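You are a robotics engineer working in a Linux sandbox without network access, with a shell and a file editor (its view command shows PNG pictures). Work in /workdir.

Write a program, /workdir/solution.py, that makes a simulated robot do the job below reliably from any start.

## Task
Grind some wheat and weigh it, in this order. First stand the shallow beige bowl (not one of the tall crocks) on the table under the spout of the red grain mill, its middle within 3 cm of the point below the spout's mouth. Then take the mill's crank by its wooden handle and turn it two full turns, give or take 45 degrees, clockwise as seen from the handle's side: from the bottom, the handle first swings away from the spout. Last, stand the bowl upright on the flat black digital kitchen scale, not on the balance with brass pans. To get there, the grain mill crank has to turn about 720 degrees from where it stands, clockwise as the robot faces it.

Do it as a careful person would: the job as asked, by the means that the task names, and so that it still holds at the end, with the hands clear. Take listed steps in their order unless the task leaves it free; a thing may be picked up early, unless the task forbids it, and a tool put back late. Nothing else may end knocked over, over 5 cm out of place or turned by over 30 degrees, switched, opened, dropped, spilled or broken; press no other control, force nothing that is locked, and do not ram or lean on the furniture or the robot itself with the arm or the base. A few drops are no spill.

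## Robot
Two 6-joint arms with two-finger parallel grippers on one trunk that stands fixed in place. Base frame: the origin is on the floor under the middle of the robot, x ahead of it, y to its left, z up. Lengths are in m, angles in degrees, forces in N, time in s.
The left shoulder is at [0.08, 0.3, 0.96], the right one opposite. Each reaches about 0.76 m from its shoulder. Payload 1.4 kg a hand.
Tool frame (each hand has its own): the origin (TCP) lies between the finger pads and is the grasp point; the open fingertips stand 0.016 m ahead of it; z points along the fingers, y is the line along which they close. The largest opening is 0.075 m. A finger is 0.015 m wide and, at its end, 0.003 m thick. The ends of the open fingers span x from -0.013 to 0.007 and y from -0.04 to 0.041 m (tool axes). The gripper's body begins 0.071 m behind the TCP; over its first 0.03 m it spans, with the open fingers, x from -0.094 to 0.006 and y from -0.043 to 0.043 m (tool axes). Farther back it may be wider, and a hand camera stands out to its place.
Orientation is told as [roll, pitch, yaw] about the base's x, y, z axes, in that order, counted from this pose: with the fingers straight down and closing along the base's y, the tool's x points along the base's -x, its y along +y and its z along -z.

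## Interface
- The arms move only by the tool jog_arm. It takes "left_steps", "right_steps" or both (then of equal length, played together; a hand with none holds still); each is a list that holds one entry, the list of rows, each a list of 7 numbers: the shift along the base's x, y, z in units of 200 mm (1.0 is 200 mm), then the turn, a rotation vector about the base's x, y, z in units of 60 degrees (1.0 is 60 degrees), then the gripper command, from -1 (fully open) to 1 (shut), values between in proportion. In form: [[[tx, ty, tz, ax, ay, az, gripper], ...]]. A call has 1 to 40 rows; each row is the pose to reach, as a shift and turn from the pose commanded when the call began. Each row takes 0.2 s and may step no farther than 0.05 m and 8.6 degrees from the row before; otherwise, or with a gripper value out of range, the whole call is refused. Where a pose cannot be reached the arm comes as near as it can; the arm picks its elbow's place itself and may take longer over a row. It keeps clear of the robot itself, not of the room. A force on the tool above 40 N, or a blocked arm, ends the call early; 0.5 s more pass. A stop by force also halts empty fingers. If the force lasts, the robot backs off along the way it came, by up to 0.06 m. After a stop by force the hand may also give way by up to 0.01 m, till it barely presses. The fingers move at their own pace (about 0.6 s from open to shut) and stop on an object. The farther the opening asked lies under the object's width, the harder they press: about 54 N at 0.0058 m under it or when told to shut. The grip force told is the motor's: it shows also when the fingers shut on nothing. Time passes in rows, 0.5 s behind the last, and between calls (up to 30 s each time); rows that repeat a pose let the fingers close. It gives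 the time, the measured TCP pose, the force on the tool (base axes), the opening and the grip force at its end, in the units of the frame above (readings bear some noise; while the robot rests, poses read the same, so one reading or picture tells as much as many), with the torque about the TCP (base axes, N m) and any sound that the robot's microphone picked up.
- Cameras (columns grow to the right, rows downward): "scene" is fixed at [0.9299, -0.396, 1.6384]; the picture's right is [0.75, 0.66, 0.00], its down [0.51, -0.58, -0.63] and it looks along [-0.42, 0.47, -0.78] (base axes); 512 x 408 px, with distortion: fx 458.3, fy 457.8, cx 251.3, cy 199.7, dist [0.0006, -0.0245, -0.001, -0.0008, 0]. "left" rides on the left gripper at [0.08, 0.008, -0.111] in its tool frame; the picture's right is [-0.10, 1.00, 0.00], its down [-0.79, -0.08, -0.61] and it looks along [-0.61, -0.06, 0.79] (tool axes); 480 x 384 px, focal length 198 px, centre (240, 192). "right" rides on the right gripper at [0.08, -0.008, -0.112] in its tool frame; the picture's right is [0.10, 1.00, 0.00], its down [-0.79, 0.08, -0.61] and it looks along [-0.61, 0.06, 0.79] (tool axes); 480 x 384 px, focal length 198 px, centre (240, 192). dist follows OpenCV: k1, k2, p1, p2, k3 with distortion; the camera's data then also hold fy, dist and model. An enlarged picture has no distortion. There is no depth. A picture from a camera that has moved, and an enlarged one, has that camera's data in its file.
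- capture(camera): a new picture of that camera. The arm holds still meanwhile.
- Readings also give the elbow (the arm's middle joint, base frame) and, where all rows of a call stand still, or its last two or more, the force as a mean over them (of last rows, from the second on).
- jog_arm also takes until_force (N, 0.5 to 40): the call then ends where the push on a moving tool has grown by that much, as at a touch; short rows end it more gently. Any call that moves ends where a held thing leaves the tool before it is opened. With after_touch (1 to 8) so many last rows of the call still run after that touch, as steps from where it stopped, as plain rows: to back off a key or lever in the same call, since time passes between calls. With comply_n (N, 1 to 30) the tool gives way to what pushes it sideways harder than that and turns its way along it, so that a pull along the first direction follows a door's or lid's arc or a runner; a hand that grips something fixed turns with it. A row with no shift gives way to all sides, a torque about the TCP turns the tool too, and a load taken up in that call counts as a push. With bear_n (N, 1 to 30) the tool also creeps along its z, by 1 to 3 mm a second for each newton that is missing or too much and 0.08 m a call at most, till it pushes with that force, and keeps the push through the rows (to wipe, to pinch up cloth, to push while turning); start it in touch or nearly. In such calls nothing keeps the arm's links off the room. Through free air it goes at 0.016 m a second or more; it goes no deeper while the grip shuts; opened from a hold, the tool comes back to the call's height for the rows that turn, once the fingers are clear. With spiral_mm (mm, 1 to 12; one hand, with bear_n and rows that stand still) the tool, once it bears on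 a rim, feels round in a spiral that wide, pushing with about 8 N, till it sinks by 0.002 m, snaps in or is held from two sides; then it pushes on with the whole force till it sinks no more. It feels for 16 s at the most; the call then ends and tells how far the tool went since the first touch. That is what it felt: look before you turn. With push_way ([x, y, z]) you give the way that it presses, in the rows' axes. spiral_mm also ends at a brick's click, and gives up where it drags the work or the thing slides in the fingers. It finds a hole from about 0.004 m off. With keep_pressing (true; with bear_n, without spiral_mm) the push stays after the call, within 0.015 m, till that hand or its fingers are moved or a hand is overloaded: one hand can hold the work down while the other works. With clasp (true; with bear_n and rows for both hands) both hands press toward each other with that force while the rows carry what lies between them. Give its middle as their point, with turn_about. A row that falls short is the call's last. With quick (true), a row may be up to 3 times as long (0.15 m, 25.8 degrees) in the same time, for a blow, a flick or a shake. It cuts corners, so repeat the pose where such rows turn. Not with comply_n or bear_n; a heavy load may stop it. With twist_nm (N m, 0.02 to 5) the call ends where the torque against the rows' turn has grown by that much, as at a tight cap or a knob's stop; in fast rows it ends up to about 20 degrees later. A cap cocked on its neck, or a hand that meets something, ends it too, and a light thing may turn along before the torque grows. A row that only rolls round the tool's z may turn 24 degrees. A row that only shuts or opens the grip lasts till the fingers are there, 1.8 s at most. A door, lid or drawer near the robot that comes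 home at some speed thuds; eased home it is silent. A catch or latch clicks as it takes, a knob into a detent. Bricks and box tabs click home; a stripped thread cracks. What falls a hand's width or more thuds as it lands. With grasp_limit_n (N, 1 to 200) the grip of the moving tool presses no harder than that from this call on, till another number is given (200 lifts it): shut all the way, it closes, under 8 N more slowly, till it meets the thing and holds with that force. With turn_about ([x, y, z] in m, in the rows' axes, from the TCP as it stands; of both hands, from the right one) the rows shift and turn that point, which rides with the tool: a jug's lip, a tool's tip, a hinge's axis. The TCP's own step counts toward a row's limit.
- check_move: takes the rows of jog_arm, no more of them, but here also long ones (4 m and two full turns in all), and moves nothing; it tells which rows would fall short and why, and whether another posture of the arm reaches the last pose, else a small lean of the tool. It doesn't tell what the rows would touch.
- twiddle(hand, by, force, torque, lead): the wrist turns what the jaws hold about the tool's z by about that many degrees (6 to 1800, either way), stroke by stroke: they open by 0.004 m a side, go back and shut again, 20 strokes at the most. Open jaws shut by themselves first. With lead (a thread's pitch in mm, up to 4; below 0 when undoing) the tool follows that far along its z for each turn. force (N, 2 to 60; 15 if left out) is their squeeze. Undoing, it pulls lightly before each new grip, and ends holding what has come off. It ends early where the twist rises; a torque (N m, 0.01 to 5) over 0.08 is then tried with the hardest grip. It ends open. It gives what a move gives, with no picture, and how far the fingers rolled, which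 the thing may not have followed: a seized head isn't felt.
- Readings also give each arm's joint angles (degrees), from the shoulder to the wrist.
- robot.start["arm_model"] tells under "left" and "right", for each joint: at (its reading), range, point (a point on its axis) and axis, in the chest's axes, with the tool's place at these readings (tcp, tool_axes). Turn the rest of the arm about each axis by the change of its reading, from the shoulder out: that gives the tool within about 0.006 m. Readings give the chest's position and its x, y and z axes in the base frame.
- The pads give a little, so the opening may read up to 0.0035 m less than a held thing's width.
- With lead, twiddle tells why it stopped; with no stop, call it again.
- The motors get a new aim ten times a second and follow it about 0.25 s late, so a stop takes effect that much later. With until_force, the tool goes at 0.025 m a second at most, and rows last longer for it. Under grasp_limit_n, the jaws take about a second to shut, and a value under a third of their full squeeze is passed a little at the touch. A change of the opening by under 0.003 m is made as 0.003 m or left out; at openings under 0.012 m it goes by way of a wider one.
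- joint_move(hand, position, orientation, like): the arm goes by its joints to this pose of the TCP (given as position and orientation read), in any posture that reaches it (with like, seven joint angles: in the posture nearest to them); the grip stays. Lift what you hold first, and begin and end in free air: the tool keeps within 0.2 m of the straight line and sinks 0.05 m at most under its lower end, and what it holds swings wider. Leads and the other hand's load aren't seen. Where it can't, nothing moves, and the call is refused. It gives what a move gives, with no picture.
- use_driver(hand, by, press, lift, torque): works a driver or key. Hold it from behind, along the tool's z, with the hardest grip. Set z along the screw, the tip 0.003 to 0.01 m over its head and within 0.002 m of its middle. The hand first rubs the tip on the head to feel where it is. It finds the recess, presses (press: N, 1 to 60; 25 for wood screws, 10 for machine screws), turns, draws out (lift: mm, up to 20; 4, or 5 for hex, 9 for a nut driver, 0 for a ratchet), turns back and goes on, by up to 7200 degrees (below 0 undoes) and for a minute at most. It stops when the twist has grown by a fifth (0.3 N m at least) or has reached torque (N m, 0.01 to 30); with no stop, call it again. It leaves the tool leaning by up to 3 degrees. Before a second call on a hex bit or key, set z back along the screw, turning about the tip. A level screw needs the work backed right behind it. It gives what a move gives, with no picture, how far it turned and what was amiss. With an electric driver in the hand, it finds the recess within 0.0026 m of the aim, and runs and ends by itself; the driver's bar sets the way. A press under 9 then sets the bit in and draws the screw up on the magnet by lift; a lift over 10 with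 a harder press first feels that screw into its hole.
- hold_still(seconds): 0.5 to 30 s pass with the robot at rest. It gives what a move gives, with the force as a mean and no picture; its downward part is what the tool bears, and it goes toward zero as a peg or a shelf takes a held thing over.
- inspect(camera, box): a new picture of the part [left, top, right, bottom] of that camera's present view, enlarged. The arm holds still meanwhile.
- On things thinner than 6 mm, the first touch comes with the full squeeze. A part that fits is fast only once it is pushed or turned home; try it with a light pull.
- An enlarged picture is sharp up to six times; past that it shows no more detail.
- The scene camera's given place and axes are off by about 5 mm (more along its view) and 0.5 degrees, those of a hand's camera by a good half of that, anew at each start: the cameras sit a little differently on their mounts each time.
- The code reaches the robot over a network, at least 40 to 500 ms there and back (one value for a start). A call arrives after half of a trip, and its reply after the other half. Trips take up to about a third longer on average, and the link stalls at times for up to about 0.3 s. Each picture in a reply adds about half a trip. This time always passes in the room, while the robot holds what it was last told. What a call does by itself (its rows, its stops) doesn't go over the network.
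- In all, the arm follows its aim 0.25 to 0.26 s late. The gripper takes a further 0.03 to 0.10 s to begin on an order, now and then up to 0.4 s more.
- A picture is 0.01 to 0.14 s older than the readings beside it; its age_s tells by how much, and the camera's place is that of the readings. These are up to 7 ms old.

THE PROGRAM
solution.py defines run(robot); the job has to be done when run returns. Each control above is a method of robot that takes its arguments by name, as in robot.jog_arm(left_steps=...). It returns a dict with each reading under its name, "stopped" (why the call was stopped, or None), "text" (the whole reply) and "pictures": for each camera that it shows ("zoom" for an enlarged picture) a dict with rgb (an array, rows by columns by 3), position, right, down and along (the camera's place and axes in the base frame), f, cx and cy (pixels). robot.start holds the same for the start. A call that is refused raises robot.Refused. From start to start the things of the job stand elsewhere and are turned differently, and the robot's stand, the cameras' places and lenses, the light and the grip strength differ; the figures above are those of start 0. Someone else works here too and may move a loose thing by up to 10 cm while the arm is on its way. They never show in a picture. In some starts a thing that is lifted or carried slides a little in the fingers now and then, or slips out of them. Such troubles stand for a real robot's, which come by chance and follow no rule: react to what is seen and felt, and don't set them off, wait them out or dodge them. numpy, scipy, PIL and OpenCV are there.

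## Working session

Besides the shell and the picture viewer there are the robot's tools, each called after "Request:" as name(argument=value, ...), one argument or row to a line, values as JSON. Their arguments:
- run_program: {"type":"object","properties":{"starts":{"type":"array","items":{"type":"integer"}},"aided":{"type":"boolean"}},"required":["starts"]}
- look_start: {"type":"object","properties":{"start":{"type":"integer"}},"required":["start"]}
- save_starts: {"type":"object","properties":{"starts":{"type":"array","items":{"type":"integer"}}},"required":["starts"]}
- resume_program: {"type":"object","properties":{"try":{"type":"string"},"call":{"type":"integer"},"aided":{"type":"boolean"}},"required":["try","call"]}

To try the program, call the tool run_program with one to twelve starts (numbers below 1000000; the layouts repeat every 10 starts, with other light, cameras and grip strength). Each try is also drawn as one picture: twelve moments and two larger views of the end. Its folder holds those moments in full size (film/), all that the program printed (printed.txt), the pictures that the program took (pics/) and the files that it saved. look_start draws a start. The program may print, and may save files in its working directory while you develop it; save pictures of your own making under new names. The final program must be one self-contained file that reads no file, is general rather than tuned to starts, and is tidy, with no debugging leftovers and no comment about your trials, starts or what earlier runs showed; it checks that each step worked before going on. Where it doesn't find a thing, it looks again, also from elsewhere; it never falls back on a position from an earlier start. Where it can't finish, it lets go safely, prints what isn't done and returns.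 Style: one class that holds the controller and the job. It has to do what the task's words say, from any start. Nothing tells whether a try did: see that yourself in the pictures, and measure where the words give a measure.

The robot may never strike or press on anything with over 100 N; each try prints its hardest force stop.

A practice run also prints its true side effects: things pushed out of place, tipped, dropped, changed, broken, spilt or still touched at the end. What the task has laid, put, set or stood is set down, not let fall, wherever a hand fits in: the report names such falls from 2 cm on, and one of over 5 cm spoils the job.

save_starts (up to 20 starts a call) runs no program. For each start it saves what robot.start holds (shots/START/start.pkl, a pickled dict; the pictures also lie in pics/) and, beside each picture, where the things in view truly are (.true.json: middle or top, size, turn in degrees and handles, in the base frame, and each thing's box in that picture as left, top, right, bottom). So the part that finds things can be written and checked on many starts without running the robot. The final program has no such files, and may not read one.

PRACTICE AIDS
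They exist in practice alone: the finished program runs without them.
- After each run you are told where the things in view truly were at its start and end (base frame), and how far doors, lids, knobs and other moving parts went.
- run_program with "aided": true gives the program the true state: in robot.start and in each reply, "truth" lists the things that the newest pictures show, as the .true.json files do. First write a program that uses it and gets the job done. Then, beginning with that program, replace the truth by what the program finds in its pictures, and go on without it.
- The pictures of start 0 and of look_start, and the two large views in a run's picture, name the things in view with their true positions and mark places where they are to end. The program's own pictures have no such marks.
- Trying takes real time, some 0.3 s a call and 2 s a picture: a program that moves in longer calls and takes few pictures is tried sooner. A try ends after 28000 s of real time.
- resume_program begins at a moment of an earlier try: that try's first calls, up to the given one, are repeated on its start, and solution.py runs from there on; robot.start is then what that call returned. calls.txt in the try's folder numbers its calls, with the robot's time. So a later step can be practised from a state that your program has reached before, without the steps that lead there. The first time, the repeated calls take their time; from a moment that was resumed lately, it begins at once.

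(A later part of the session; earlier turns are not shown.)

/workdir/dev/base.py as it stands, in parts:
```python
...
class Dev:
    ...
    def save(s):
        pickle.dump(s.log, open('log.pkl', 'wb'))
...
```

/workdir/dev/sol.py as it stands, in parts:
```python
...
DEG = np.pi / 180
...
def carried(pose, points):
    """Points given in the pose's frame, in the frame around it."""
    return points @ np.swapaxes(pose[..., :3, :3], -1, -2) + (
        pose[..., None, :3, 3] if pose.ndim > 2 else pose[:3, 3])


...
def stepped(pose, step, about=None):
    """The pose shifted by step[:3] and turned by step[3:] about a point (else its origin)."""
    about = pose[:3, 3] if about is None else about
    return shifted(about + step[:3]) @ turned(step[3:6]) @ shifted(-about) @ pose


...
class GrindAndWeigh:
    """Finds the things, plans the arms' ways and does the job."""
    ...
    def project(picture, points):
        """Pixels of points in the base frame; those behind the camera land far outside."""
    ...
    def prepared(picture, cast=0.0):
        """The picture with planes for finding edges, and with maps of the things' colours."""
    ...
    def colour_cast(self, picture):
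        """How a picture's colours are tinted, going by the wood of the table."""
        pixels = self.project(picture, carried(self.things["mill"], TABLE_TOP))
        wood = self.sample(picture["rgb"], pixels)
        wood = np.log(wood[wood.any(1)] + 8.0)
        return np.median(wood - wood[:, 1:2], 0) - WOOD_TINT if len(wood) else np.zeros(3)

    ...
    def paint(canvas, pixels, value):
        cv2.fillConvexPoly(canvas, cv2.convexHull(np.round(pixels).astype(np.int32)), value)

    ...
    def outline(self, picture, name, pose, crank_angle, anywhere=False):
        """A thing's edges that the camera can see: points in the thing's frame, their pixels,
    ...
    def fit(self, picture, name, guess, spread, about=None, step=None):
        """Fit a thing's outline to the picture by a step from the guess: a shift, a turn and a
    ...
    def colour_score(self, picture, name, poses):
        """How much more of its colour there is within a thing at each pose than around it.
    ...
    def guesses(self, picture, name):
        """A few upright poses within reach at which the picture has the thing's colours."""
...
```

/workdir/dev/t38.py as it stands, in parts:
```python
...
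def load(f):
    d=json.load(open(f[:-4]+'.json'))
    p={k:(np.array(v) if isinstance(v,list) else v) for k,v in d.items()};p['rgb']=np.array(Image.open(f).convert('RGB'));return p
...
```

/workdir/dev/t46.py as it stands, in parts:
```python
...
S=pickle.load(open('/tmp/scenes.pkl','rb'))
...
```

```bash
cd /workdir; sed -n 420,860p solution.py
```

```text
            cosine = (radii[0] + (radii[1] - radii[0]) * along / length) / np.linalg.norm(toward)
            toward = unit(toward)
            aside = np.cross(axis, toward)
            for sign in (1, -1) if abs(cosine) < 1 else ():
                out = cosine * toward + sign * np.sqrt(1 - cosine ** 2) * aside
                first, last = ends + np.outer(radii, out)
                count = int(length / spacing) + 1
                points = first + np.outer((np.arange(count) + 0.5) / count, last - first)
                parts.append(np.broadcast_arrays(points, unit(last - first), out))
            for centre, radius, shows in zip(ends, radii, circles):
                if shows:
                    out = ring(1, 0, max(12, int(2 * np.pi * radius / spacing)))
                    out = out @ np.array([toward, aside, axis])
                    parts.append((centre + radius * out, np.cross(axis, out), out))
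        return np.concatenate(parts, 1)

    @staticmethod
    def hull_outline(surface, eye, spacing):
        """As cone_outline, for the silhouette of a convex thing given by points on its surface."""
        along = unit(surface.mean(0) - eye)
        aside = unit(np.cross(along, [0.01, 0, 1]))
        rays = (surface - eye) @ np.array([aside, np.cross(along, aside), along]).T
        hull = cv2.convexHull(np.float32(rays[:, :2] / rays[:, 2:]), returnPoints=False)[:, 0]
        loop = surface[np.r_[hull, hull[0]]]
        length = np.r_[0, np.linalg.norm(np.diff(loop, axis=0), axis=1).cumsum()]
        points = np.column_stack([np.interp(np.arange(0, length[-1], spacing), length, column)
                                  for column in loop.T])
        ways = unit(np.roll(points, -1, 0) - np.roll(points, 1, 0))
        return np.array([points, ways, unit(points - surface.mean(0))])

    def edges(self, name, eye, crank):
        """A thing's edges as in cone_outline, in its own frame, and which are the crank's."""
        if name == "mill":
            parts = [self.hull_outline(corners(*box), eye, 0.004) for box in MILL_CLAMP]
            parts += [self.cone_outline(cones, eye, 0.004) for cones in (MILL, crank)]
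        elif name == "bowl":
            rim = ring(BOWL_RADIUS, BOWL_HEIGHT - 0.001, 90)
            out = unit(rim * [1, 1, 0])
            near = ((eye - rim) * (out - WALL_LEAN * UP)).sum(1) > 0.03
            parts = [self.hull_outline(BOWL_SURFACE, eye, 0.005),
                     np.array([rim, np.cross(UP, out), out])[:, near]]
        else:
            parts = [self.hull_outline(SCALE_SURFACE, eye, 0.005)]
        points, ways, outward = np.concatenate(parts, 1)
        moving = np.arange(len(points)) >= len(points) - parts[-1].shape[1] * (name == "mill")
        return points, ways, outward, moving

    def outline(self, picture, name, pose, crank_angle, anywhere=False):
        """A thing's edges that the camera can see: points in the thing's frame, their pixels,
        the outward normals there, which points are the crank's, and the share that is in view."""
        eye = local(pose, picture["position"])
        crank = placed(turned(AHEAD, crank_angle), CRANK)
        points, ways, outward, moving = self.edges(name, eye, crank)
        far = 0.26 if name == "mill" else 0.8
        steps = np.r_[0:0.02:0.004, 0.02:far:0.012] / far
        sight = (eye - points) * np.minimum(1, far / np.linalg.norm(eye - points, axis=1))[:, None]
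        rays = points[:, None] + sight[:, None] * steps[:, None]
        facing = np.ones(len(points), bool)
        if name == "mill":
            gaps = [box_gap(rays, *box) for box in MILL_CLAMP + [TABLE]]
            facing = np.min(gaps + [cone_gap(rays, MILL + crank)], (0, 2)) > -0.0007
        world, rays = carried(pose, points), carried(pose, rays)
        pixels = self.project(picture, world)
        seen = facing & ((pixels > 4) & (pixels < np.array(picture["rgb"].shape[1::-1]) - 5)).all(1)
        if name != "mill":
            seen &= cone_gap(local(self.things["mill"], rays), MILL).min(1) > 0.002
        if name == "scale":
            seen &= self.sample(picture["brass"], pixels) < 0.5
            if "bowl" in self.things:
                seen &= cone_gap(local(self.things["bowl"], rays), BOWL_BULK).min(1) > 0.004
        seen = facing if anywhere else seen & ~self.hidden(picture, world, pixels)
        tangent = unit(self.project(picture, carried(pose, points + 1e-4 * ways)) - pixels)
        normal = tangent[:, ::-1] * [1, -1]
        away = self.project(picture, carried(pose, points + 1e-4 * outward)) - pixels
        normal *= np.where((normal * away).sum(1) < 0, -1, 1)[:, None]
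        share = seen.sum() / max(facing.sum(), 1)
        return points[seen], pixels[seen], normal[seen], moving[seen], share

    def hidden(self, picture, points, pixels):
        """Which points the robot hides from the camera."""
        hidden = np.zeros(len(points), bool)
        if "gripper" in picture:
            hidden |= self.sample(picture["gripper"], pixels) > 0
        for hand in SIDES:
            if hand != picture.get("hand"):
                centres, radii = self.present_balls(hand)
                hidden |= shadowed(points, picture["position"], centres, radii + 0.008)
        return hidden

    def find_edges(self, picture, pixels, normals, reach):
        """How far along each normal the nearest clear edge lies, and how clear it is."""
        steps = np.arange(-reach - 2.0, reach + 2.5)
        lines = pixels[:, None] + normals[:, None] * steps[:, None]
        profile = self.sample(picture["planes"], lines)
        slope = np.linalg.norm(profile[:, 2:] - profile[:, :-2], axis=2)
        steps = steps[1:-1]
        liking = np.minimum(slope, 0.12 + 0.2 * slope) * np.exp(-0.5 * (steps / reach) ** 2)
        best = np.clip(liking.argmax(1), 1, len(steps) - 2)
        before, peak, after = (slope[np.arange(len(best)), best + k] for k in (-1, 0, 1))
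        fine = 0.5 * (before - after) / np.minimum(before - 2 * peak + after, -1e-6)
        return steps[best] + np.clip(fine, -1, 1), peak

    def fit(self, picture, name, guess, spread, about=None, step=None):
        """Fit a thing's outline to the picture by a step from the guess: a shift, a turn and a
        turn of the crank, each likely within its spread. Gives the share of edges that match,
        and the step."""
        step = np.zeros(7) if step is None else step
        match = 0.0
        for reach in (8, 6, 4, 3, 2):
            start = step[6]
            points, pixels, normals, moving, share = self.outline(
                picture, name, stepped(guess, step, about), self.crank_angle + start)
            if share < 0.25:
                return 0.0, step
            distance, strength = self.find_edges(picture, pixels, normals, reach)
            found = pixels + normals * distance[:, None]
            match = np.mean((abs(distance) < 1.3) & (strength > 0.045))

            def misfit(trial):
                cranked = carried(turned(AHEAD, trial[6] - start), points)
                moved = np.where(moving[:, None], cranked, points)
                drawn = self.project(picture, carried(stepped(guess, trial, about), moved))
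                miss = ((drawn - found) * normals).sum(1) / max(1.0, reach / 3)
                tamed = np.sign(miss) * np.sqrt(np.log1p(miss ** 2))
                return np.r_[0.7 * tamed * np.minimum(strength / 0.08, 1), trial / spread]

            step = least_squares(misfit, step, x_scale=spread, max_nfev=5).x
        return match, step

    def on_table(self, points):
        """Whether points lie over the table, to whose corner the mill is clamped."""
        inward = local(self.things["mill"], points)
        return (inward[..., 0] > 0.03) & (inward[..., 0] < TABLE_DEPTH) & (inward[..., 1] < 0.03)

    def mill_overlaps(self, picture, poses):
        """How well the mill's red parts, drawn at each pose, cover what is red in the picture."""
        parts = [corners(*MILL_CLAMP[0])] + [cone_points(cone) for cone in MILL + CRANK[3:]]
        red = [1] + [int(cone not in (MILL_CAP, HOPPER)) for cone in MILL] + [1] * 3
        middles = np.array([part.mean(0) for part in parts])
        bounds = np.cumsum([0] + [len(part) for part in parts])
        drawings = self.project(picture, carried(poses, np.concatenate(parts)))
        overlaps = []
        for pose, pixels in zip(poses, drawings):
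            canvas = np.zeros_like(picture["mill"])
            distances = np.linalg.norm(middles - local(pose, picture["position"]), axis=1)
            for k in np.argsort(-distances):
                self.paint(canvas, pixels[bounds[k]:bounds[k + 1]], red[k])
            overlaps.append(np.vdot(canvas, picture["mill"]) - 0.5 * cv2.countNonZero(canvas))
        return np.array(overlaps)

    def colour_score(self, picture, name, poses):
        """How much more of its colour there is within a thing at each pose than around it.

        The bowl may cover a part of the scale, and it is lighter than the table."""
        inside, outside = (self.project(picture, carried(poses, probes)) for probes in PROBES[name])
        within, around = (self.sample(picture[name], pixels).mean(-1)
                          for pixels in (inside, outside))
        if name == "scale" and "bowl" in self.things:
            cover = np.zeros_like(picture[name])
            self.paint(cover, self.project(picture, carried(self.things["bowl"], BOWL_SURFACE)), 1)
            within = within / (1 - 0.75 * self.sample(cover, inside).mean(-1))
        if name == "bowl":
            light, ground = (np.median(self.sample(picture["planes"], pixels)[..., 0], -1)
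                             for pixels in (inside, outside))
            return (within - around) * ramp(light - ground, -0.05, 0.08)
        return within - around

    def guesses(self, picture, name):
        """A few upright poses within reach at which the picture has the thing's colours."""
        height = TABLE_HEIGHT + AXLE_HEIGHT * (name == "mill")
        yaws = {"mill": range(-100, 101, 8), "bowl": [0], "scale": range(0, 180, 10)}[name]
        places = np.mgrid[0:1.1:0.008, -1.1:1.1:0.008, height:height + 1].reshape(3, -1).T
        places = places[np.hypot(places[:, 0] - 0.06, abs(places[:, 1]) - 0.3) < 1.0]
        if name != "mill":
            places = places[self.on_table(places)]
        nearby = cv2.dilate(picture[name], np.ones((25, 25)))
        middles = self.project(picture, places + PROBES[name][0].mean(0) * UP)
        places = places[self.sample(nearby, middles) > 0.7]
        if len(places) == 0:
            return []
        poses = shifted(places) @ turned(UP, np.array(yaws) * DEG)[:, None]
        scores = np.array([self.colour_score(picture, name, row) for row in poses])
        poses = poses.reshape(-1, 4, 4)[np.argsort(-scores, axis=None)[:1200]]
        if name == "mill":
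            poses = poses[np.argsort(-self.mill_overlaps(picture, poses))]
        guesses = []
        while len(guesses) < 10 and len(poses):
            guesses.append(poses[0])
            apart = cdist(poses[:, :3, 3], np.array(guesses)[:, :3, 3])
            alike = (apart[:, -1] < 0.025) & (poses[:, :3, 0] @ poses[0, :3, 0] > np.cos(12 * DEG))
            crowded = (apart < 0.15).sum(1) >= 5
            poses = poses[~alike & ~crowded]
        return guesses

    def floor_below(self, places):
        """The height of what a bowl would stand on at these places: the scale or the table."""
        if "scale" not in self.things:
            return TABLE_HEIGHT
        over = (abs(local(self.things["scale"], places))[..., :2] < SCALE_CORNER[:2]).all(-1)
        return TABLE_HEIGHT + SCALE_CORNER[2] * over

    def by_display(self, picture, scale):
        """The scale's pose with x toward its pale display, or None if neither end shows one.
        If both ends are pale, one of them is covered by something else."""
        both = scale @ turned(UP, np.array([0, np.pi]))
        paleness = picture["planes"] @ np.float32([1, -2, 0])
        ends, body = (self.sample(paleness, self.project(picture, points)) for points in
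                      (carried(both, SCALE_DISPLAY), carried(scale, PROBES["scale"][0])))
        contrast = np.median(ends, 1) - np.median(body[body != 0])
        pale = contrast > 0.28
        edge = self.outline(picture, "scale", scale, self.crank_angle)[0]
        in_view = np.isin((1, -1), np.sign(edge[abs(edge[:, 1]) < 0.015, 0]))
        return both[np.argmax(contrast + (pale & in_view))] if pale.any() else None

    def locate(self, picture, name, near=None, tilt=0.5 * DEG):
        """Look for a thing in the picture, near a pose or anywhere, and note where it is.

        The scene camera is surer of a thing's direction, a hand's camera of its distance."""
        tilt = max(tilt, 3 * DEG) if "hand" in picture else tilt
        needed = 0.8 if tilt > DEG else 0.7
        spread = np.array([0.02, 0.02, 0.015, tilt, tilt, 10 * DEG, 2 * DEG])
        best, pose, rise = 0, None, 0
        for guess in self.guesses(picture, name) if near is None else [near]:
            match, step = self.fit(picture, name, guess, spread)
            fitted = stepped(guess, step) if match > needed and abs(step[2]) < 0.05 else None
            if fitted is not None and name == "scale" and near is None:
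                fitted = self.by_display(picture, fitted)
            colour = 0 if fitted is None else self.colour_score(picture, name, fitted)
            if colour > 0.15 and match + colour > best:
                best, pose, rise = match + colour, fitted, step[2]
        if pose is None:
            return False
        place = pose[:3, 3]
        sight = UP if "hand" in picture else place - picture["position"]
        heading = turned(UP, np.arctan2(pose[1, 0], pose[0, 0]))
        if name == "mill":
            self.scene_shift = self.scene_shift - rise * UP * ("hand" not in picture)
            pose = shifted(place - rise * UP) @ heading
        elif name == "scale":
            pose = shifted(place + sight * (TABLE_HEIGHT - place[2]) / sight[2]) @ heading
        elif pose[2, 2] > np.cos(8 * DEG):
            pose = shifted(place + sight * (self.floor_below(place) - place[2]) / sight[2])
        self.things[name] = pose
        return True

    def crank_match(self, picture, mill, angle):
        """How many more of the crank's edges are in the picture at this angle than are missing."""
        _, pixels, normals, moving, _ = self.outline(picture, "mill", mill, angle)
        if not moving.any():
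            return 0
        distance, strength = self.find_edges(picture, pixels[moving], normals[moving], 3)
        return (2 * np.exp(-0.5 * (distance / 1.5) ** 2) * ramp(strength, 0.03, 0.08) - 0.8).sum()

    def rough_steps(self, picture, name, spread):
        """A few different steps from a thing's expected pose that roughly line up its outline."""
        pose, eye = self.things[name], picture["position"]
        points, _, normals, moving, _ = self.outline(
            picture, name, pose, self.crank_angle, anywhere=True)
        points, normals = carried(pose, points[~moving][::2]) - eye, normals[~moving][::2]
        layers = np.dstack([picture[name], picture["planes"]])
        steps, noise = np.zeros((1, 6)), 1.2 * spread
        for width in (6, 5, 4, 3, 2.5):
            planes = cv2.GaussianBlur(layers, (0, 0), width / 2.5)
            steps = np.resize(steps, (2400, 6)) + noise * self.random.normal(size=(2400, 6))
            moves = shifted(eye + steps[:, :3]) @ turned(steps[:, 3:])
            pixels = self.project(picture, carried(moves, points))
            contrast = (self.sample(planes, pixels - width * normals)
                        - self.sample(planes, pixels + width * normals))
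            sharpness = np.minimum(np.linalg.norm(contrast[..., 1:], axis=-1), 0.2)
            in_view = self.sample(1 - picture["gripper"], pixels)
            evidence = (in_view * (contrast[..., 0] + 2 * sharpness - 0.25)).mean(1)
            best = np.argsort(0.003 * ((steps / spread) ** 2).sum(1) - evidence)[:120]
            steps, pixels, noise = steps[best], pixels[best], 0.055 * width * spread
        chosen = []
        while len(chosen) < 3 and len(steps):
            chosen.append(np.r_[steps[0], 0])
            apart = np.linalg.norm(pixels - pixels[0], axis=-1).mean(1) > 4
            steps, pixels = steps[apart], pixels[apart]
        return chosen

    def measure(self, picture, name, doubt):
        """Fit a thing near where the hand's camera should see it: the match and the step."""
        pose, eye = self.things[name], picture["position"]
        spread = doubt * np.array([0.015, 0.015, 0.012, 3 * DEG, 3 * DEG, 3 * DEG, 30 * DEG])
        fits = []
        for step in self.rough_steps(picture, name, spread[:6]):
            fits.append(self.fit(picture, name, pose, spread, eye, step))
            step = fits[-1][1].copy()
            if name == "mill":
                step[6] = self.crank_turn(picture, stepped(pose, step, eye))
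            fits.append(self.fit(picture, name, pose, spread, eye, step))
        return max(fits, key=lambda fit: fit[0] - 0.003 * ((fit[1] / spread) ** 2).sum())

    def crank_turn(self, picture, mill):
        """How far the picture shows the crank turned from its last known angle."""
        return max(np.arange(-60, 61, 3) * DEG, key=lambda turn: (
            self.crank_match(picture, mill, self.crank_angle + turn) - 12 * turn ** 2))

    def correct(self, hand, name, doubt=1.0):
        """Look at a thing with the hand's camera and learn from it where the hand truly is."""
        picture = self.picture(hand)
        match, step = self.measure(picture, name, doubt)
        read = self.read_pose(hand)
        seen = stepped(self.things[name], step, picture["position"])
        true = self.things[name] @ np.linalg.inv(seen) @ self.truly(hand, read)
        shift = shifted(true[:3, 3] - read[:3, 3])
        if match < 0.63 or np.linalg.norm(shift[:3, 3]) > 0.045:
            return False
        self.looked.add(hand)
        self.crank_angle += step[6]
        self.error[hand] = shift, np.linalg.inv(shift @ read) @ true
        return True

    # ------------------------------------------------------------------ room to move

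    def room(self, points, ignore=()):
        """How far points are from the robot's trunk, the furniture and the things.

        Till those are found, something may stand anywhere at the height of the table."""
        gaps = [box_gap(points, *box) for box in TRUNK]
        if not self.beyond_scale:
            gaps.append(points[..., 2] - TABLE_HEIGHT - CLUTTER_HEIGHT)
        if "mill" in self.things:
            inward = local(self.things["mill"], points)
            crank = [] if "crank" in ignore else placed(turned(AHEAD, self.crank_angle), CRANK)
            table = [] if "table" in ignore else [TABLE]
            boxes = MILL_CLAMP + SURROUNDINGS + self.beyond_scale + table
            gaps += [cone_gap(inward, MILL + crank)] + [box_gap(inward, *box) for box in boxes]
        if "scale" in self.things and "scale" not in ignore:
            gaps.append(box_gap(local(self.things["scale"], points), -SCALE_CORNER, SCALE_CORNER))
        if "bowl" in self.things and "bowl" not in ignore:
            gaps.append(cone_gap(local(self.things["bowl"], points), BOWL_BULK))
        return np.min(gaps, 0)

    def clearance(self, hand, joints, opening, ignore=()):
        """The arm's balls, and how far the centre of each is from the room and its own shoulder."""
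        centres, radii = self.balls(hand, joints, opening)
        gaps = self.room(centres, ignore)
        own = cone_gap(centres[..., :-6, :] * [1, SIDES[hand], 1], SHOULDER)
        gaps[..., :-6] = np.minimum(gaps[..., :-6], own)
        return centres, radii, gaps

    def ease(self, hand, poses, opening, ignore=()):
        """How easily the hand reaches each pose: 1 with room to spare, 0 or less not at all.

        A pose just beyond reach keeps a little ease, for the cameras may have misjudged it."""
        joints, slack = self.inverse(hand, self.as_read(hand, poses))
        margin = np.minimum(joints - JOINT_LOW, JOINT_HIGH - joints).min(-1)
        reach = np.maximum(slack / 0.025, (slack + 0.015) / 0.18)
        ease = np.clip(np.minimum(margin / (15 * DEG), reach), -1, 1)
        centres, radii, gaps = self.clearance(hand, joints[ease > 0], opening, ignore)
        gaps = np.minimum(gaps, box_gap(centres * [1, -SIDES[hand], 1], *PARKED_ARM)) - radii
        ease[ease > 0] = np.minimum(ease[ease > 0], gaps.min(-1) / 0.03)
        return ease

    def route(self, hand, goal):
        """Joint angles along a way to the goal that keeps clear of everything, or None."""
        others, their_radii = self.present_balls(OTHER[hand])

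        def survey(joints):
            centres, radii, gaps = self.clearance(hand, joints, self.opening[hand])
            apart = cdist(centres.reshape(-1, 3), others) - their_radii - 0.02
            return centres, np.minimum(gaps, apart.min(1).reshape(gaps.shape)) - radii

        ends = np.array([self.read_joints(hand), goal])
        end_centres, end_gaps = survey(ends)

        def free(joints):
            centres, gaps = survey(joints)
            gone = np.linalg.norm(centres[:, None] - end_centres, axis=-1)
            return (gaps > np.minimum(0.04, (end_gaps + 0.25 * gone).min(1)) - 0.004).all(1)

        for count in (0, 300, 900):
            parts = np.clip(self.random.uniform(-0.4, 1.4, (count, 1)), 0, 1)
            noise = self.random.normal(size=(count, 6)) * self.random.uniform(0.05, 0.7, (count, 1))
            nodes = np.clip(ends[0] + parts * (goal - ends[0]) + noise,
                            JOINT_LOW + 3 * DEG, JOINT_HIGH - 3 * DEG)
            way = self.shortest_way(np.r_[ends, nodes[free(nodes)]], free)
            if way is not None:
                return way
        return None

    @staticmethod
    def shortest_way(nodes, free):
        """A free way from the first posture to the second, by way of the others, or None."""
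        def leg(a, b):
            length = np.linalg.norm((nodes[b] - nodes[a]) * JOINT_LEVER)
            return np.linspace(nodes[a], nodes[b], int(length / 0.015) + 2)

        costs = cdist(nodes * JOINT_LEVER, nodes * JOINT_LEVER) ** 1.6 + 1e-9
        checked = np.zeros(costs.shape, bool)
        for _ in range(150):
            total, before = dijkstra(costs, indices=1, return_predecessors=True)
            if np.isinf(total[0]):
                break
            chain = [0]
            while chain[-1] != 1:
                chain.append(before[chain[-1]])
            for a, b in zip(chain, chain[1:]):
                if not checked[a, b] and not free(leg(a, b)).all():
                    costs[a, b] = costs[b, a] = np.inf
                checked[a, b] = checked[b, a] = True
            if np.isfinite(costs[chain[:-1], chain[1:]]).all():
                way = []
                while len(chain) > 1:
                    skip = next(k for k in range(len(chain) - 1, 0, -1)
                                if k == 1 or free(leg(chain[0], chain[k])).all())
                    way.append(leg(chain[0], chain[skip]))
                    chain = chain[skip:]
                return np.concatenate(way)
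        return None

    # ------------------------------------------------------------------ moving

    def play(self, hand, poses, pace=0.02):
        """Aim the hand at these poses, as read, one after another. False if it was stopped."""
        self.parked.discard(hand)
        grip = 1 - 2 * self.opening[hand] / WIDE_OPEN
        way = [self.aim[hand]]
        for pose in poses:
            start, step = way[-1], difference(way[-1], pose)
            shift, turn = np.linalg.norm(step.reshape(2, 3), axis=1)
            count = int(max(shift / pace, turn / (7 * DEG))) + 1
            way += [stepped(start, step * (k + 1) / count) for k in range(count)]
        for first in range(1, len(way), 24):
            part = way[first:first + 24]
            rows = [(difference(self.aim[hand], pose) / ROW_UNITS).tolist() + [grip]
                    for pose in part]
            self.reading = self.robot.jog_arm(**{hand + "_steps": [rows]})
            self.aim[hand] = part[-1]
            if self.reading["stopped"] or any("out of reach" in key for key in self.reading):
                self.aim[hand], self.lead[hand] = self.read_pose(hand), np.zeros(6)
                return False
        return True

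    def move(self, hand, poses, pace=0.02):
        """Lead the hand through true poses, or as near to them as it reaches.

        Each joint is aimed ahead on its way by about as much as friction holds it back."""
        poses = self.as_read(hand, np.array(poses))
        steps = np.diff(self.inverse(hand, poses)[0], axis=0, prepend=[self.read_joints(hand)])
```

```bash
cd /workdir; sed -n 860,1290p solution.py
```

```text
        steps = np.diff(self.inverse(hand, poses)[0], axis=0, prepend=[self.read_joints(hand)])
        joints = self.inverse(hand, np.array([stepped(pose, self.lead[hand]) for pose in poses]))[0]
        joints += JOINT_FRICTION * np.clip(steps / (0.15 * DEG), -1, 1)
        aims = self.forward(hand, np.clip(joints, JOINT_LOW, JOINT_HIGH))[0]
        return self.play(hand, aims, pace)

    def whereabouts(self, hand):
        return self.truly(hand, self.read_pose(hand))

    def settle(self, hand, pose, within=0.004):
        """Aim past a true pose by as much as the soft joints fall short of it. False if
        the hand stays far off, or if something holds the empty hand aside."""
        for attempt in range(4):
            miss = difference(self.read_pose(hand), self.as_read(hand, pose))
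            far = max(np.linalg.norm(miss[:3]), 0.1 * np.linalg.norm(miss[3:]))
            strain = np.linalg.norm(difference(self.read_pose(hand), self.aim[hand])[:2])
            if far > 0.035 or self.opening[hand] > 0 and strain > 0.018:
                return False
            if far < within or attempt == 3:
                return far < 0.012
            self.lead[hand] = self.lead[hand] + 0.8 * miss
            if not self.move(hand, [pose]):
                return False

    def relax(self, hand):
        """Aim at where the hand is, so that it pushes on nothing."""
        self.lead[hand] = np.zeros(6)
        self.play(hand, [self.read_pose(hand)])

    def grip(self, hand, opening):
        self.opening[hand] = opening
        self.play(hand, [self.aim[hand]])

    def travel(self, hand, joints):
        """Take the empty hand through free air to a posture."""
        way = self.route(hand, joints)
        self.lead[hand] = np.zeros(6)
        return way is not None and self.play(hand, self.forward(hand, way[1:])[0], pace=0.03)

    def go(self, hand, pose, opening):
        """Take the empty hand to a true pose, with the other one out of the way."""
        self.park(OTHER[hand])
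        if self.opening[hand] != opening:
            self.grip(hand, opening)
        return self.travel(hand, self.inverse(hand, self.as_read(hand, pose))[0])

    def park(self, hand):
        """Fold the arm up at its own side, where it hides least from the scene camera. While
        it isn't known what stands around, the hand first rises straight up."""
        if hand in self.parked:
            return
        rise = -self.room(self.present_balls(hand)[0]).min()
        if not self.beyond_scale and rise > 0:
            self.move(hand, [shifted((rise + 0.03) * UP) @ self.whereabouts(hand)])
        centres, radii = self.balls(hand, PARKING, WIDE_OPEN)
        costs = 0.2 * PARKING[:, 0] - 30 * np.minimum((self.room(centres) - radii).min(1), 0.06)
        if "mill" in self.things:
            places = [self.place("mill")] + [pose[:3, 3] for pose in self.things.values()]
            points = np.concatenate([place + ring(0.09, 0.02, 8) for place in places])
            eye = self.robot.start["pictures"]["scene"]["position"]
            costs += [5 * shadowed(points, eye, balls, radii + 0.02).mean() for balls in centres]
        if any(self.travel(hand, joints) for joints in PARKING[np.argsort(costs)[:3]]):
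            self.parked.add(hand)

    # ------------------------------------------------------------------ finding the things

    def spot(self, picture, name):
        """Look for a thing where it last was, then anywhere, and for a bowl that lies aslant."""
        return (name in self.things and self.locate(picture, name, self.things[name])
                or self.locate(picture, name)
                or name == "bowl" and self.locate(picture, name, tilt=12 * DEG))

    def find(self, *names):
        """Find things with the scene camera, again with the arms folded, then with the hands'."""
        missing = list(names)
        views = [("scene", None)] * 2 + [(hand, joints) for joints in LOOKOUTS for hand in SIDES]
        for index, (camera, joints) in enumerate(views):
            for hand in SIDES if index else ():
                if hand != camera:
                    self.park(hand)
            if joints is not None and not self.travel(camera, joints):
                continue
            picture = self.picture(camera)
            missing = [name for name in missing if not self.spot(picture, name)]
            if not missing:
                return
        raise RuntimeError("the " + missing[0] + " is nowhere to be seen")

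    def stays(self, name, within=0.02):
        """False if the scene camera shows that a loose thing is no longer where it was."""
        before = self.things[name]
        if self.spot(self.picture("scene"), name):
            if np.linalg.norm(difference(before, self.things[name])[:3]) > within:
                return False
        self.things[name] = before
        return True

    # ------------------------------------------------------------------ the bowl

    def bowl_way(self, end):
        """Poses of the bowl from where it is to a place: low, but higher by the scale."""
        places = np.linspace(self.things["bowl"][:3, 3], end, 24)
        gaps = box_gap(local(self.things["scale"], places), -SCALE_CORNER, SCALE_CORNER)
        places[:, 2] = TABLE_HEIGHT + CARRYING_HEIGHT + 0.015 * ramp(gaps, 0.1, 0.06)
        return np.r_[[self.things["bowl"]], shifted(places), [shifted(end)]]

    def pinch_ease(self, hand, bowl, tipping=0.0):
        """The ease of the pinches of a standing bowl up to some tipping, with coming and going."""
        poses = bowl @ PINCHES[TIPPINGS <= tipping]
        ease = np.minimum(*(self.ease(hand, near, PINCH_OPENING, ["bowl"])
                            for near in (poses, off_the_rim(poses))))
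        return np.minimum(ease, ease * TIPPING_EASE[:len(ease)])

    def needed_tipping(self):
        """The tipping of the easiest pinch of the bowl where it stands."""
        eases = [self.pinch_ease(hand, self.things["bowl"], np.inf) for hand in SIDES]
        return TIPPINGS[np.max(eases, 0).argmax()]

    def plan_carry(self, hand, way, tipping=0.0, held=None):
        """The least ease on a way, and the best pinch at each of its poses, after a held one."""
        count = np.count_nonzero(TIPPINGS <= tipping)
        ease = self.ease(hand, way[:, None] @ PINCHES_ALOFT[:count], 0.01, ["bowl"])
        ease = np.minimum(ease, ease * TIPPING_EASE[:count])
        upright = self.pinch_ease(hand, way[-1])
        ease[-1] = np.r_[upright, np.full(count - len(upright), -1)]
        if held is None:
            ease[0] = self.pinch_ease(hand, way[0], tipping)
        whim = self.random.uniform(0.88, 1, PINCH_GRID[1])[STYLES[:count]]
        costs = np.exp(-6 * ease * whim)
        total, choices = 8 * costs[-1], []
        for index in reversed(range(len(way) - 1)):
            changes = 1 if index in (0, len(way) - 2) else len(PINCH_CHANGES)
            swivelling = 0.004 * PINCH_CHANGES[:changes, 2:] ** 2
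            options = total[NEXT_PINCHES[:changes, :count]] + swivelling
            choices.insert(0, NEXT_PINCHES[options.argmin(0), np.arange(count)])
            total = options.min(0) + costs[index] * (8 if index == 0 else 1)
        pinches = [total.argmin() if held is None else held]
        for choice in choices:
            pinches.append(choice[pinches[-1]])
        return ease[np.arange(len(way)), pinches].min(), pinches

    def stopover(self, end):
        """A free place on the table for changing the pinch or the hand on the way to the end."""
        def easiest(bowl, tipping=0.0):
            eases = np.array([self.pinch_ease(hand, bowl, tipping) for hand in SIDES])
            return eases.reshape((len(SIDES), -1) + PINCH_GRID[1:]).max((1, 3))

        start = self.things["bowl"]
        here, there = easiest(start, self.needed_tipping()), easiest(shifted(end))
        grid = np.mgrid[0.09:0.4:0.04, -0.32:-0.04:0.04, -AXLE_HEIGHT:0].reshape(3, -1).T
        places = carried(self.things["mill"], grid)
        gaps = self.room(places[:, None] + BOWL_SURFACE[::6], ["bowl", "table"])
        places = places[gaps.min(1) > 0.02]
        if len(places) == 0:
            return end
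        costs = [sum(np.exp(-6 * np.minimum(between, ease).max()) for ease in (here, there))
                 for between in map(easiest, shifted(places))]
        return places[np.argmin(costs + 0.1 * cdist(places, [start[:3, 3], end]).sum(1))]

    def face_bowl(self, hand, pose):
        """Go to a pose near the bowl and take the hand's bearings. False if the bowl has moved."""
        if not self.go(hand, pose, PINCH_OPENING) or not self.stays("bowl"):
            return False
        if self.correct(hand, "bowl"):
            return self.settle(hand, pose, 0.006)
        self.spot(self.picture(hand), "bowl")
        return False

    def holds_bowl(self, hand):
        return 0.001 < self.reading[hand + "_grip_width"] < 0.016

    def pinch(self, hand, pose, tipping):
        """Go in to a pose on the rim and shut the fingers. True if they hold the bowl's wall.

        A tipping hand has little room to either side of the wall, so it takes a second look.
        The flatter it lies, the slower and deeper it goes in."""
        tips, flatness = tipping > 20 * DEG, ramp(tipping, 35 * DEG, 56 * DEG)
        for part in (0.45, -0.12 * flatness) if tips else (0,):
            joints, slack = self.inverse(hand, self.as_read(hand, off_the_rim(pose, part)))
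            near = self.truly(hand, self.forward(hand, joints)[0])
            if slack < -0.02 - 0.01 * flatness:
                return False
            if not self.move(hand, [near], 0.01 / (1 + flatness)) or not self.settle(hand, near):
                return False
            if part > 0 and not self.correct(hand, "bowl", doubt=0.25):
                return False
        if tips:
            self.tip_in(hand, flatness * JOINT_SAG)
        else:
            self.grip(hand, 0)
        return self.holds_bowl(hand)

    def tip_in(self, hand, sag):
        """Shut the fingers by degrees while the inner one bears on the rim, so that the bowl
        tips into the grip and isn't squeezed out. Then be ready for its weight."""
        joints, pose = self.read_joints(hand), self.read_pose(hand)
        for opening, bearing in TIPPING_IN:
            self.opening[hand] = opening
            self.play(hand, [self.forward(hand, joints + bearing * sag)[0]])
        self.lead[hand] = difference(pose, self.forward(hand, joints - sag)[0])

    def hover(self, hand, poses, aloft):
        """Carry the bowl through the poses, after lifting it unless the pinch has done that.
        False if that was stopped or the bowl is lost."""
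        self.lead[hand][2] = max(self.lead[hand][2], DROOP)
        for part in np.split(poses, [len(poses) // 2] if aloft else [1, len(poses) // 2]):
            if not self.move(hand, part, pace=0.01) or not self.holds_bowl(hand):
                return False
            self.settle(hand, part[-1])
        return self.holds_bowl(hand)

    def set_down(self, hand):
        """Lower the carried bowl till it stands, and take the load off the arm."""
        floor = self.floor_below(self.things["bowl"][:3, 3])
        descent = self.whereabouts(hand)[2, 3] - floor - PINCH_HEIGHT
        self.play(hand, [shifted(-descent * UP) @ self.read_pose(hand)], pace=0.005)
        self.relax(hand)

    def deliver(self, hand, way, pinches, goal):
        """Carry the held bowl along the way and stand it at the end. Before letting go, make up
        for any slide in the fingers. Follow a scale that has moved, or else take the bowl back."""
        slide = np.eye(4)
        for _ in range(4):
            poses = way @ PINCHES_ALOFT[pinches] @ slide
            if not self.hover(hand, poses[1:-1], aloft=TIPPINGS[pinches[0]] > 45 * DEG):
                apart = (poses - self.whereabouts(hand))[:, :3, 3]
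                self.things["bowl"] = way[np.linalg.norm(apart, axis=1).argmin()]
                break
            self.things["bowl"] = way[-2]
            moved = goal == "scale" and not self.stays("scale")
            if not moved:
                self.set_down(hand)
                self.things["bowl"] = way[-1]
                if (goal is None or not self.holds_bowl(hand)
                        or not self.locate(self.picture("scene"), "bowl", way[-1])
                        or self.bowl_stands(goal, 0.7)):
                    return
            pinch = self.things["bowl"] @ PINCHES[pinches[-1]]
            slide = np.linalg.inv(pinch) @ self.whereabouts(hand)
            onward = self.bowl_way(self.place(goal))
            ease, following = self.plan_carry(hand, onward, held=pinches[-1])
            if ease > 0.1:
                way, pinches = onward, following
            elif moved:
                way, pinches, goal = way[::-1], pinches[::-1], None
            else:
                return
        if self.holds_bowl(hand):
            self.set_down(hand)

    def carry_bowl(self, hand, way, pinches, goal):
        """Pinch the bowl's wall, take the bowl along the way and let go."""
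        first = way[0] @ PINCHES[pinches[0]]
        if self.face_bowl(hand, off_the_rim(first)):
            if self.pinch(hand, first, TIPPINGS[pinches[0]]):
                self.deliver(hand, way, pinches, goal)
            self.grip(hand, PINCH_OPENING)
            self.move(hand, [off_the_rim(self.whereabouts(hand))], pace=0.01)

    def place(self, goal):
        """The place below the mill's spout, or the middle of the scale's pan."""
        return carried(self.things[goal], PLACES[goal])

    def bowl_stands(self, goal, leniency):
        bowl = self.things["bowl"]
        miss = np.linalg.norm(bowl[:3, 3] - self.place(goal))
        return miss < leniency * TOLERANCES[goal] and bowl[2, 2] > np.cos(DEG)

    def doubt_distance(self):
        """The scene camera may put the bowl a little beyond reach when it is not. Suppose so
        until the nearer hand's own camera has had a look."""
        bowl = self.things["bowl"]
        slack, hand = max((self.inverse(hand, bowl @ PINCHES)[1].max(), hand) for hand in SIDES)
        if -0.035 < slack < 0 and hand not in self.looked:
            toward = unit((bowl[:3, 3] - SHOULDER_JOINT * [1, SIDES[hand], 1]) * [1, 1, 0])
            self.error[hand] = shifted(-slack * toward), np.eye(4)

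    def best_carry(self, end):
        """The ease of carrying the bowl to a place with the better hand, and how to do it."""
        way, tipping = self.bowl_way(end), self.needed_tipping()
        (ease, pinches), hand = max((self.plan_carry(hand, way, tipping), hand) for hand in SIDES)
        return ease, (hand, way, pinches)

    def bring_bowl(self, goal):
        """Stand the bowl at the goal, again till it is seen there with the hands away."""
        relays = 0
        for attempt in range(12):
            self.find("bowl", "scale")
            if self.bowl_stands(goal, 1 + 0.07 * attempt):
                return
            self.doubt_distance()
            ease, carry = self.best_carry(self.place(goal))
            heading = goal
            if ease < (0.25 if relays < 2 else 0.05):
                relayed, relay = self.best_carry(self.stopover(self.place(goal)))
                if relayed > max(ease, 0) and (relayed > 1.4 * ease or ease < 0.05):
                    ease, carry, heading, relays = relayed, relay, None, relays + 1
            if ease <= 0:
                raise RuntimeError("the bowl is out of reach")
            self.carry_bowl(*carry, heading)
            for hand in SIDES:
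                self.park(hand)
        raise RuntimeError("the bowl could not be stood in its place")

    # ------------------------------------------------------------------ the crank

    def plan_stroke(self, last_hand):
        """The next stroke's hand, grip and end angle, such that the rest can be done as well.

        The handle is fast on the crank, and a wrist can't follow it for a whole turn.
        Let go near the level, the crank would sink by its own weight."""
        grid = 10 * DEG
        poses = self.holding(HANDLE_GRIPS, np.arange(36)[:, None] * grid)
        held = np.array([self.ease(hand, poses, 0.026, ["crank"]) for hand in SIDES])
        free = np.min([[self.ease(hand, near, WIDE_OPEN, ["crank"]) for hand in SIDES]
                       for near in (poses, poses @ BACKED_OFF)], 0)
        dislike = [self.disliked_grips[hand] + 0.1 * (hand != last_hand) for hand in SIDES]
        final = round(FULL_TURNS / grid)
        now = min(round(self.crank_angle / grid), final - 1)
        stops = list(range(now + 1, final + 1))
        costs, strokes = {final: 0}, {}
        for start in reversed([now] + stops[:-1]):
            costs[start] = np.inf
            for end in (k for k in stops if start < k <= start + 22):
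                ease = np.minimum(held[:, np.arange(start, end + 2) % 36].min(1),
                                  np.minimum(free[:, start % 36], free[:, end % 36]))
                ease -= dislike
                side, grip = np.unravel_index(ease.argmax(), ease.shape)
                sinking = ramp(abs(np.sin(end * grid)), 0.75, 0.94)
                cost = costs[end] + 1 + 30 * np.exp(-7 * ease.max()) + 12 * sinking ** 2
                if cost < costs[start]:
                    costs[start] = cost
                    strokes[start] = list(SIDES)[side], HANDLE_GRIPS[grip], end * grid
        return strokes[now]

    def felt_angle(self, hand, near):
        """The crank's angle by the place of the hand that holds it."""
        _, y, z = local(self.things["mill"], carried(self.whereabouts(hand), HANDLE_IN_HAND))
        return near + (np.arctan2(y, -z) - near + np.pi) % (2 * np.pi) - np.pi

    def holding(self, grip, angle):
        """The hand's pose(s) with this grip of the handle when the crank is at the angle(s)."""
        return self.things["mill"] @ turned(AHEAD, angle) @ grip

    def wind(self, hand, grip, end):
        """Lead the handle round till the crank is felt to be at an angle, or doesn't follow."""
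        aimed, turning = self.crank_angle, True
        while turning and self.crank_angle < end - 3 * DEG and aimed < end + 25 * DEG:
            if aimed < end:
                target = min(end, aimed + 140 * DEG)
            else:
                target = aimed + end - self.crank_angle
            angles = np.linspace(aimed, target, int((target - aimed) / (6 * DEG)) + 2)
            turning = self.move(hand, self.holding(grip, angles[1:]))
            aimed, self.crank_angle = target, self.felt_angle(hand, (aimed + target) / 2)
            turning &= self.holds_handle(hand) and aimed - self.crank_angle < 30 * DEG

    def holds_handle(self, hand):
        return 0.017 < self.reading[hand + "_grip_width"] < 0.034

    def stroke(self, hand, grip, end):
        """Take the handle, turn the crank on to an angle, let go and look where it stands."""
        start = self.holding(grip, self.crank_angle)
        self.move(hand, [start @ BACKED_OFF])
        self.settle(hand, start @ BACKED_OFF, 0.006)
        if self.move(hand, [start], pace=0.012) and self.settle(hand, start):
            self.grip(hand, 0)
            if self.holds_handle(hand):
                self.wind(hand, grip, end)
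                self.relax(hand)
            self.grip(hand, WIDE_OPEN)
        self.move(hand, [self.whereabouts(hand) @ BACKED_OFF], pace=0.012)
        self.correct(hand, "mill")

    def grind(self):
        """Turn the crank twice round, stroke by stroke, with the bowl under the spout."""
        hand = "left"
        for _ in range(30):
            before = self.crank_angle
            if before > FULL_TURNS - 15 * DEG:
                return
            hand, grip, end = self.plan_stroke(hand)
            arrived = self.go(hand, self.holding(grip, before) @ BACKED_OFF, WIDE_OPEN)
            if not self.stays("bowl", 0.008):
                self.bring_bowl("mill")
                continue
            if arrived and self.correct(hand, "mill") and abs(self.crank_angle - before) < 12 * DEG:
                self.stroke(hand, grip, end)
            if self.crank_angle < (before + end) / 2:
                alike = np.einsum("gij,ij->g", HANDLE_GRIPS[:, :3, :3], grip[:3, :3]) > 2.7
                self.disliked_grips[hand] += 0.2 * alike
        raise RuntimeError("the crank could not be turned all the way")

    # ------------------------------------------------------------------ the job

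    def look_around(self):
        self.find("mill")
        self.scene_cast = self.colour_cast(self.robot.start["pictures"]["scene"])
        self.find("bowl", "scale")
        scale = local(self.things["mill"], carried(self.things["scale"], SCALE_SURFACE))
        self.beyond_scale = [
            ((0.08, -3, -2), (2, scale[:, 1].min() - 0.04, CLUTTER_HEIGHT - AXLE_HEIGHT))]

    def withdraw(self):
        """Let go of whatever is held and take both hands away."""
        for hand in SIDES:
            if self.opening[hand] < PINCH_OPENING:
                if self.holds_bowl(hand):
                    self.set_down(hand)
                self.grip(hand, PINCH_OPENING)
                self.move(hand, [self.whereabouts(hand) @ BACKED_OFF], pace=0.01)
            self.park(hand)

    def work(self):
        steps = [("finding the mill, the bowl and the scale", self.look_around),
                 ("standing the bowl under the spout", lambda: self.bring_bowl("mill")),
                 ("turning the crank twice", self.grind),
                 ("standing the bowl on the scale", lambda: self.bring_bowl("scale"))]
        for index, (_, step) in enumerate(steps):
            try:
                step()
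            except (RuntimeError, self.robot.Refused) as trouble:
                left_over = "; ".join(name for name, _ in steps[index:])
                print(f"Stopped: {trouble}. Not done: {left_over}.")
                self.withdraw()
                return
        print("The wheat is ground and the bowl stands on the scale.")


def run(robot):
    GrindAndWeigh(robot).work()
```

```bash
cd /workdir/dev; export OMP_NUM_THREADS=1; ls -la /tmp/scenes.pkl; cat t46.py; cat > t52.py <<'E'
import sys,pickle,types,importlib.util,cv2
import numpy as np
from PIL import Image
def mod(path):
    sp=importlib.util.spec_from_file_location('m',path);m=importlib.util.module_from_spec(sp);sp.loader.exec_module(m);return m
m=mod('sol.py');S=pickle.load(open('/tmp/scenes.pkl','rb'));DEG=m.DEG
starts={l:pickle.load(open(f'/workdir/shots/{l}/start.pkl','rb')) for l in range(10)};ims=[]
for s,name in ((7,'bowl'),(27,'bowl'),(32,'bowl'),(37,'bowl'),(43,'scale'),(63,'scale'),(113,'scale'),(550,'scale')):
    d=S[s];j=m.GrindAndWeigh(types.SimpleNamespace(start=starts[s%10]));pic=d['pic']
    surf={'bowl':m.BOWL_SURFACE,'scale':m.SCALE_SURFACE}[name]
    j.things={'mill':d['mill']};mask=np.zeros(pic['rgb'].shape[:2],np.uint8);j.paint(mask,j.project(pic,m.carried(d[name],surf)),1)
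    rgb=cv2.inpaint(pic['rgb'],cv2.dilate(mask,np.ones((17,17))),3,cv2.INPAINT_TELEA);p=j.prepared(dict(pic,rgb=rgb),j.colour_cast(pic))
    im=cv2.resize(rgb,None,fx=3,fy=3,interpolation=cv2.INTER_CUBIC);print(s,name)
    for tilt in (.5*DEG,12*DEG)[:1+(name=='bowl')]:
        for k,g in enumerate(j.guesses(p,name)):
            mm,st=j.fit(p,name,g,np.array([.02,.02,.015,tilt,tilt,10*DEG,2*DEG]));f=m.stepped(g,st);c=j.colour_score(p,name,f)
            if mm>(.7 if tilt<DEG else .8) and c>.15 and abs(st[2])<.05:
                print(f'   search {tilt/DEG:.0f} guess {k} match {mm:.2f} colour {c:.2f} rise {st[2]*1e3:.0f} tilt {np.arccos(f[2,2])/DEG:.0f} share {j.outline(p,name,f,0)[-1]:.2f}');T=f
    for q in j.outline(p,name,T,0)[1]: cv2.circle(im,tuple(int(v) for v in (q+.5)*3),1,(0,255,0),-1)
    c=np.clip((j.project(p,T[:3,3])*3).astype(int),175,np.array(im.shape[1::-1])-175);ims.append(im[c[1]-175:c[1]+175,c[0]-175:c[0]+175])
Image.fromarray(np.vstack([np.hstack(ims[:4]),np.hstack(ims[4:])])).save('/workdir/pics/o5.png')
E
python t52.py
```

```text
-rw-r--r-- 1 agent agent 124902614 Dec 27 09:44 /tmp/scenes.pkl
# finder on all first scene pictures under extra colour casts; old against new
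import sys,pickle,types,importlib.util,time
import numpy as np
def mod(path):
    sp=importlib.util.spec_from_file_location('m',path);m=importlib.util.module_from_spec(sp);sp.loader.exec_module(m);return m
old,new=mod('bak9/sol.py'),mod('sol.py')
S=pickle.load(open('/tmp/scenes.pkl','rb'))
starts={l:pickle.load(open(f'/workdir/shots/{l}/start.pkl','rb')) for l in range(10)}
for gain in eval(sys.argv[2]):
  bad={'old':[],'new':[]};errs=[]
  for s in [s for s in S if eval(sys.argv[1])]:
    d=S[s];pic=dict(d['pic']);pic['rgb']=np.clip(pic['rgb']*np.array(gain),0,255).astype(np.uint8)
    j0=new.GrindAndWeigh(types.SimpleNamespace(start=starts[s%10]))
    if not j0.locate(j0.prepared(pic),'mill') or np.linalg.norm((j0.things['mill']-d['mill'])[:2,3])>0.03:
        bad['new'].append(f'{s}mill');continue
    for tag,m in (('new',new),):
        j=m.GrindAndWeigh(types.SimpleNamespace(start=starts[s%10]));j.things=dict(j0.things)
        p=j.prepared(pic) if m is old else j.prepared(pic,j.colour_cast(pic))
        p['position']=p['position']+j0.scene_shift
        for n in ('bowl','scale'):
            ok=j.spot(p,n);e=ok and np.linalg.norm((j.things[n]-d[n]-j.things['mill']+d['mill'])[:2,3])
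            if not ok or e>0.02 or n=='scale' and j.things[n][:2,0]@d[n][:2,0]<.98: bad[tag].append(f'{s}{n}'+('!' if ok else ''))
            elif m is new: errs.append(e)
  print(gain,bad,np.percentile(errs,[50,95,100]).round(4),flush=True)
7 bowl
   search 0 guess 8 match 0.72 colour 0.22 rise -7 tilt 0 share 0.59
27 bowl
   search 12 guess 7 match 1.00 colour 0.15 rise -1 tilt 12 share 0.29
32 bowl
   search 0 guess 2 match 0.74 colour 0.27 rise -1 tilt 0 share 0.46
   search 0 guess 3 match 0.77 colour 0.25 rise -0 tilt 0 share 0.45
37 bowl
   search 0 guess 4 match 0.74 colour 0.48 rise 22 tilt 0 share 0.84
43 scale
   search 0 guess 6 match 0.78 colour 0.43 rise -5 tilt 1 share 0.53
   search 0 guess 7 match 0.74 colour 0.39 rise -8 tilt 1 share 0.55
63 scale
   search 0 guess 0 match 0.73 colour 0.16 rise 15 tilt 0 share 0.42
   search 0 guess 1 match 0.78 colour 0.16 rise 14 tilt 0 share 0.37
   search 0 guess 3 match 0.77 colour 0.52 rise -21 tilt 1 share 0.64
   search 0 guess 4 match 0.71 colour 0.42 rise 17 tilt 1 share 0.73
   search 0 guess 5 match 0.90 colour 0.47 rise 17 tilt 1 share 0.53
113 scale
   search 0 guess 2 match 0.75 colour 0.47 rise -2 tilt 0 share 0.25
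550 scale
   search 0 guess 0 match 0.76 colour 0.57 rise 1 tilt 0 share 0.53
   search 0 guess 1 match 0.82 colour 0.49 rise 8 tilt 0 share 0.52
   search 0 guess 3 match 0.80 colour 0.48 rise -1 tilt 0 share 0.53
```

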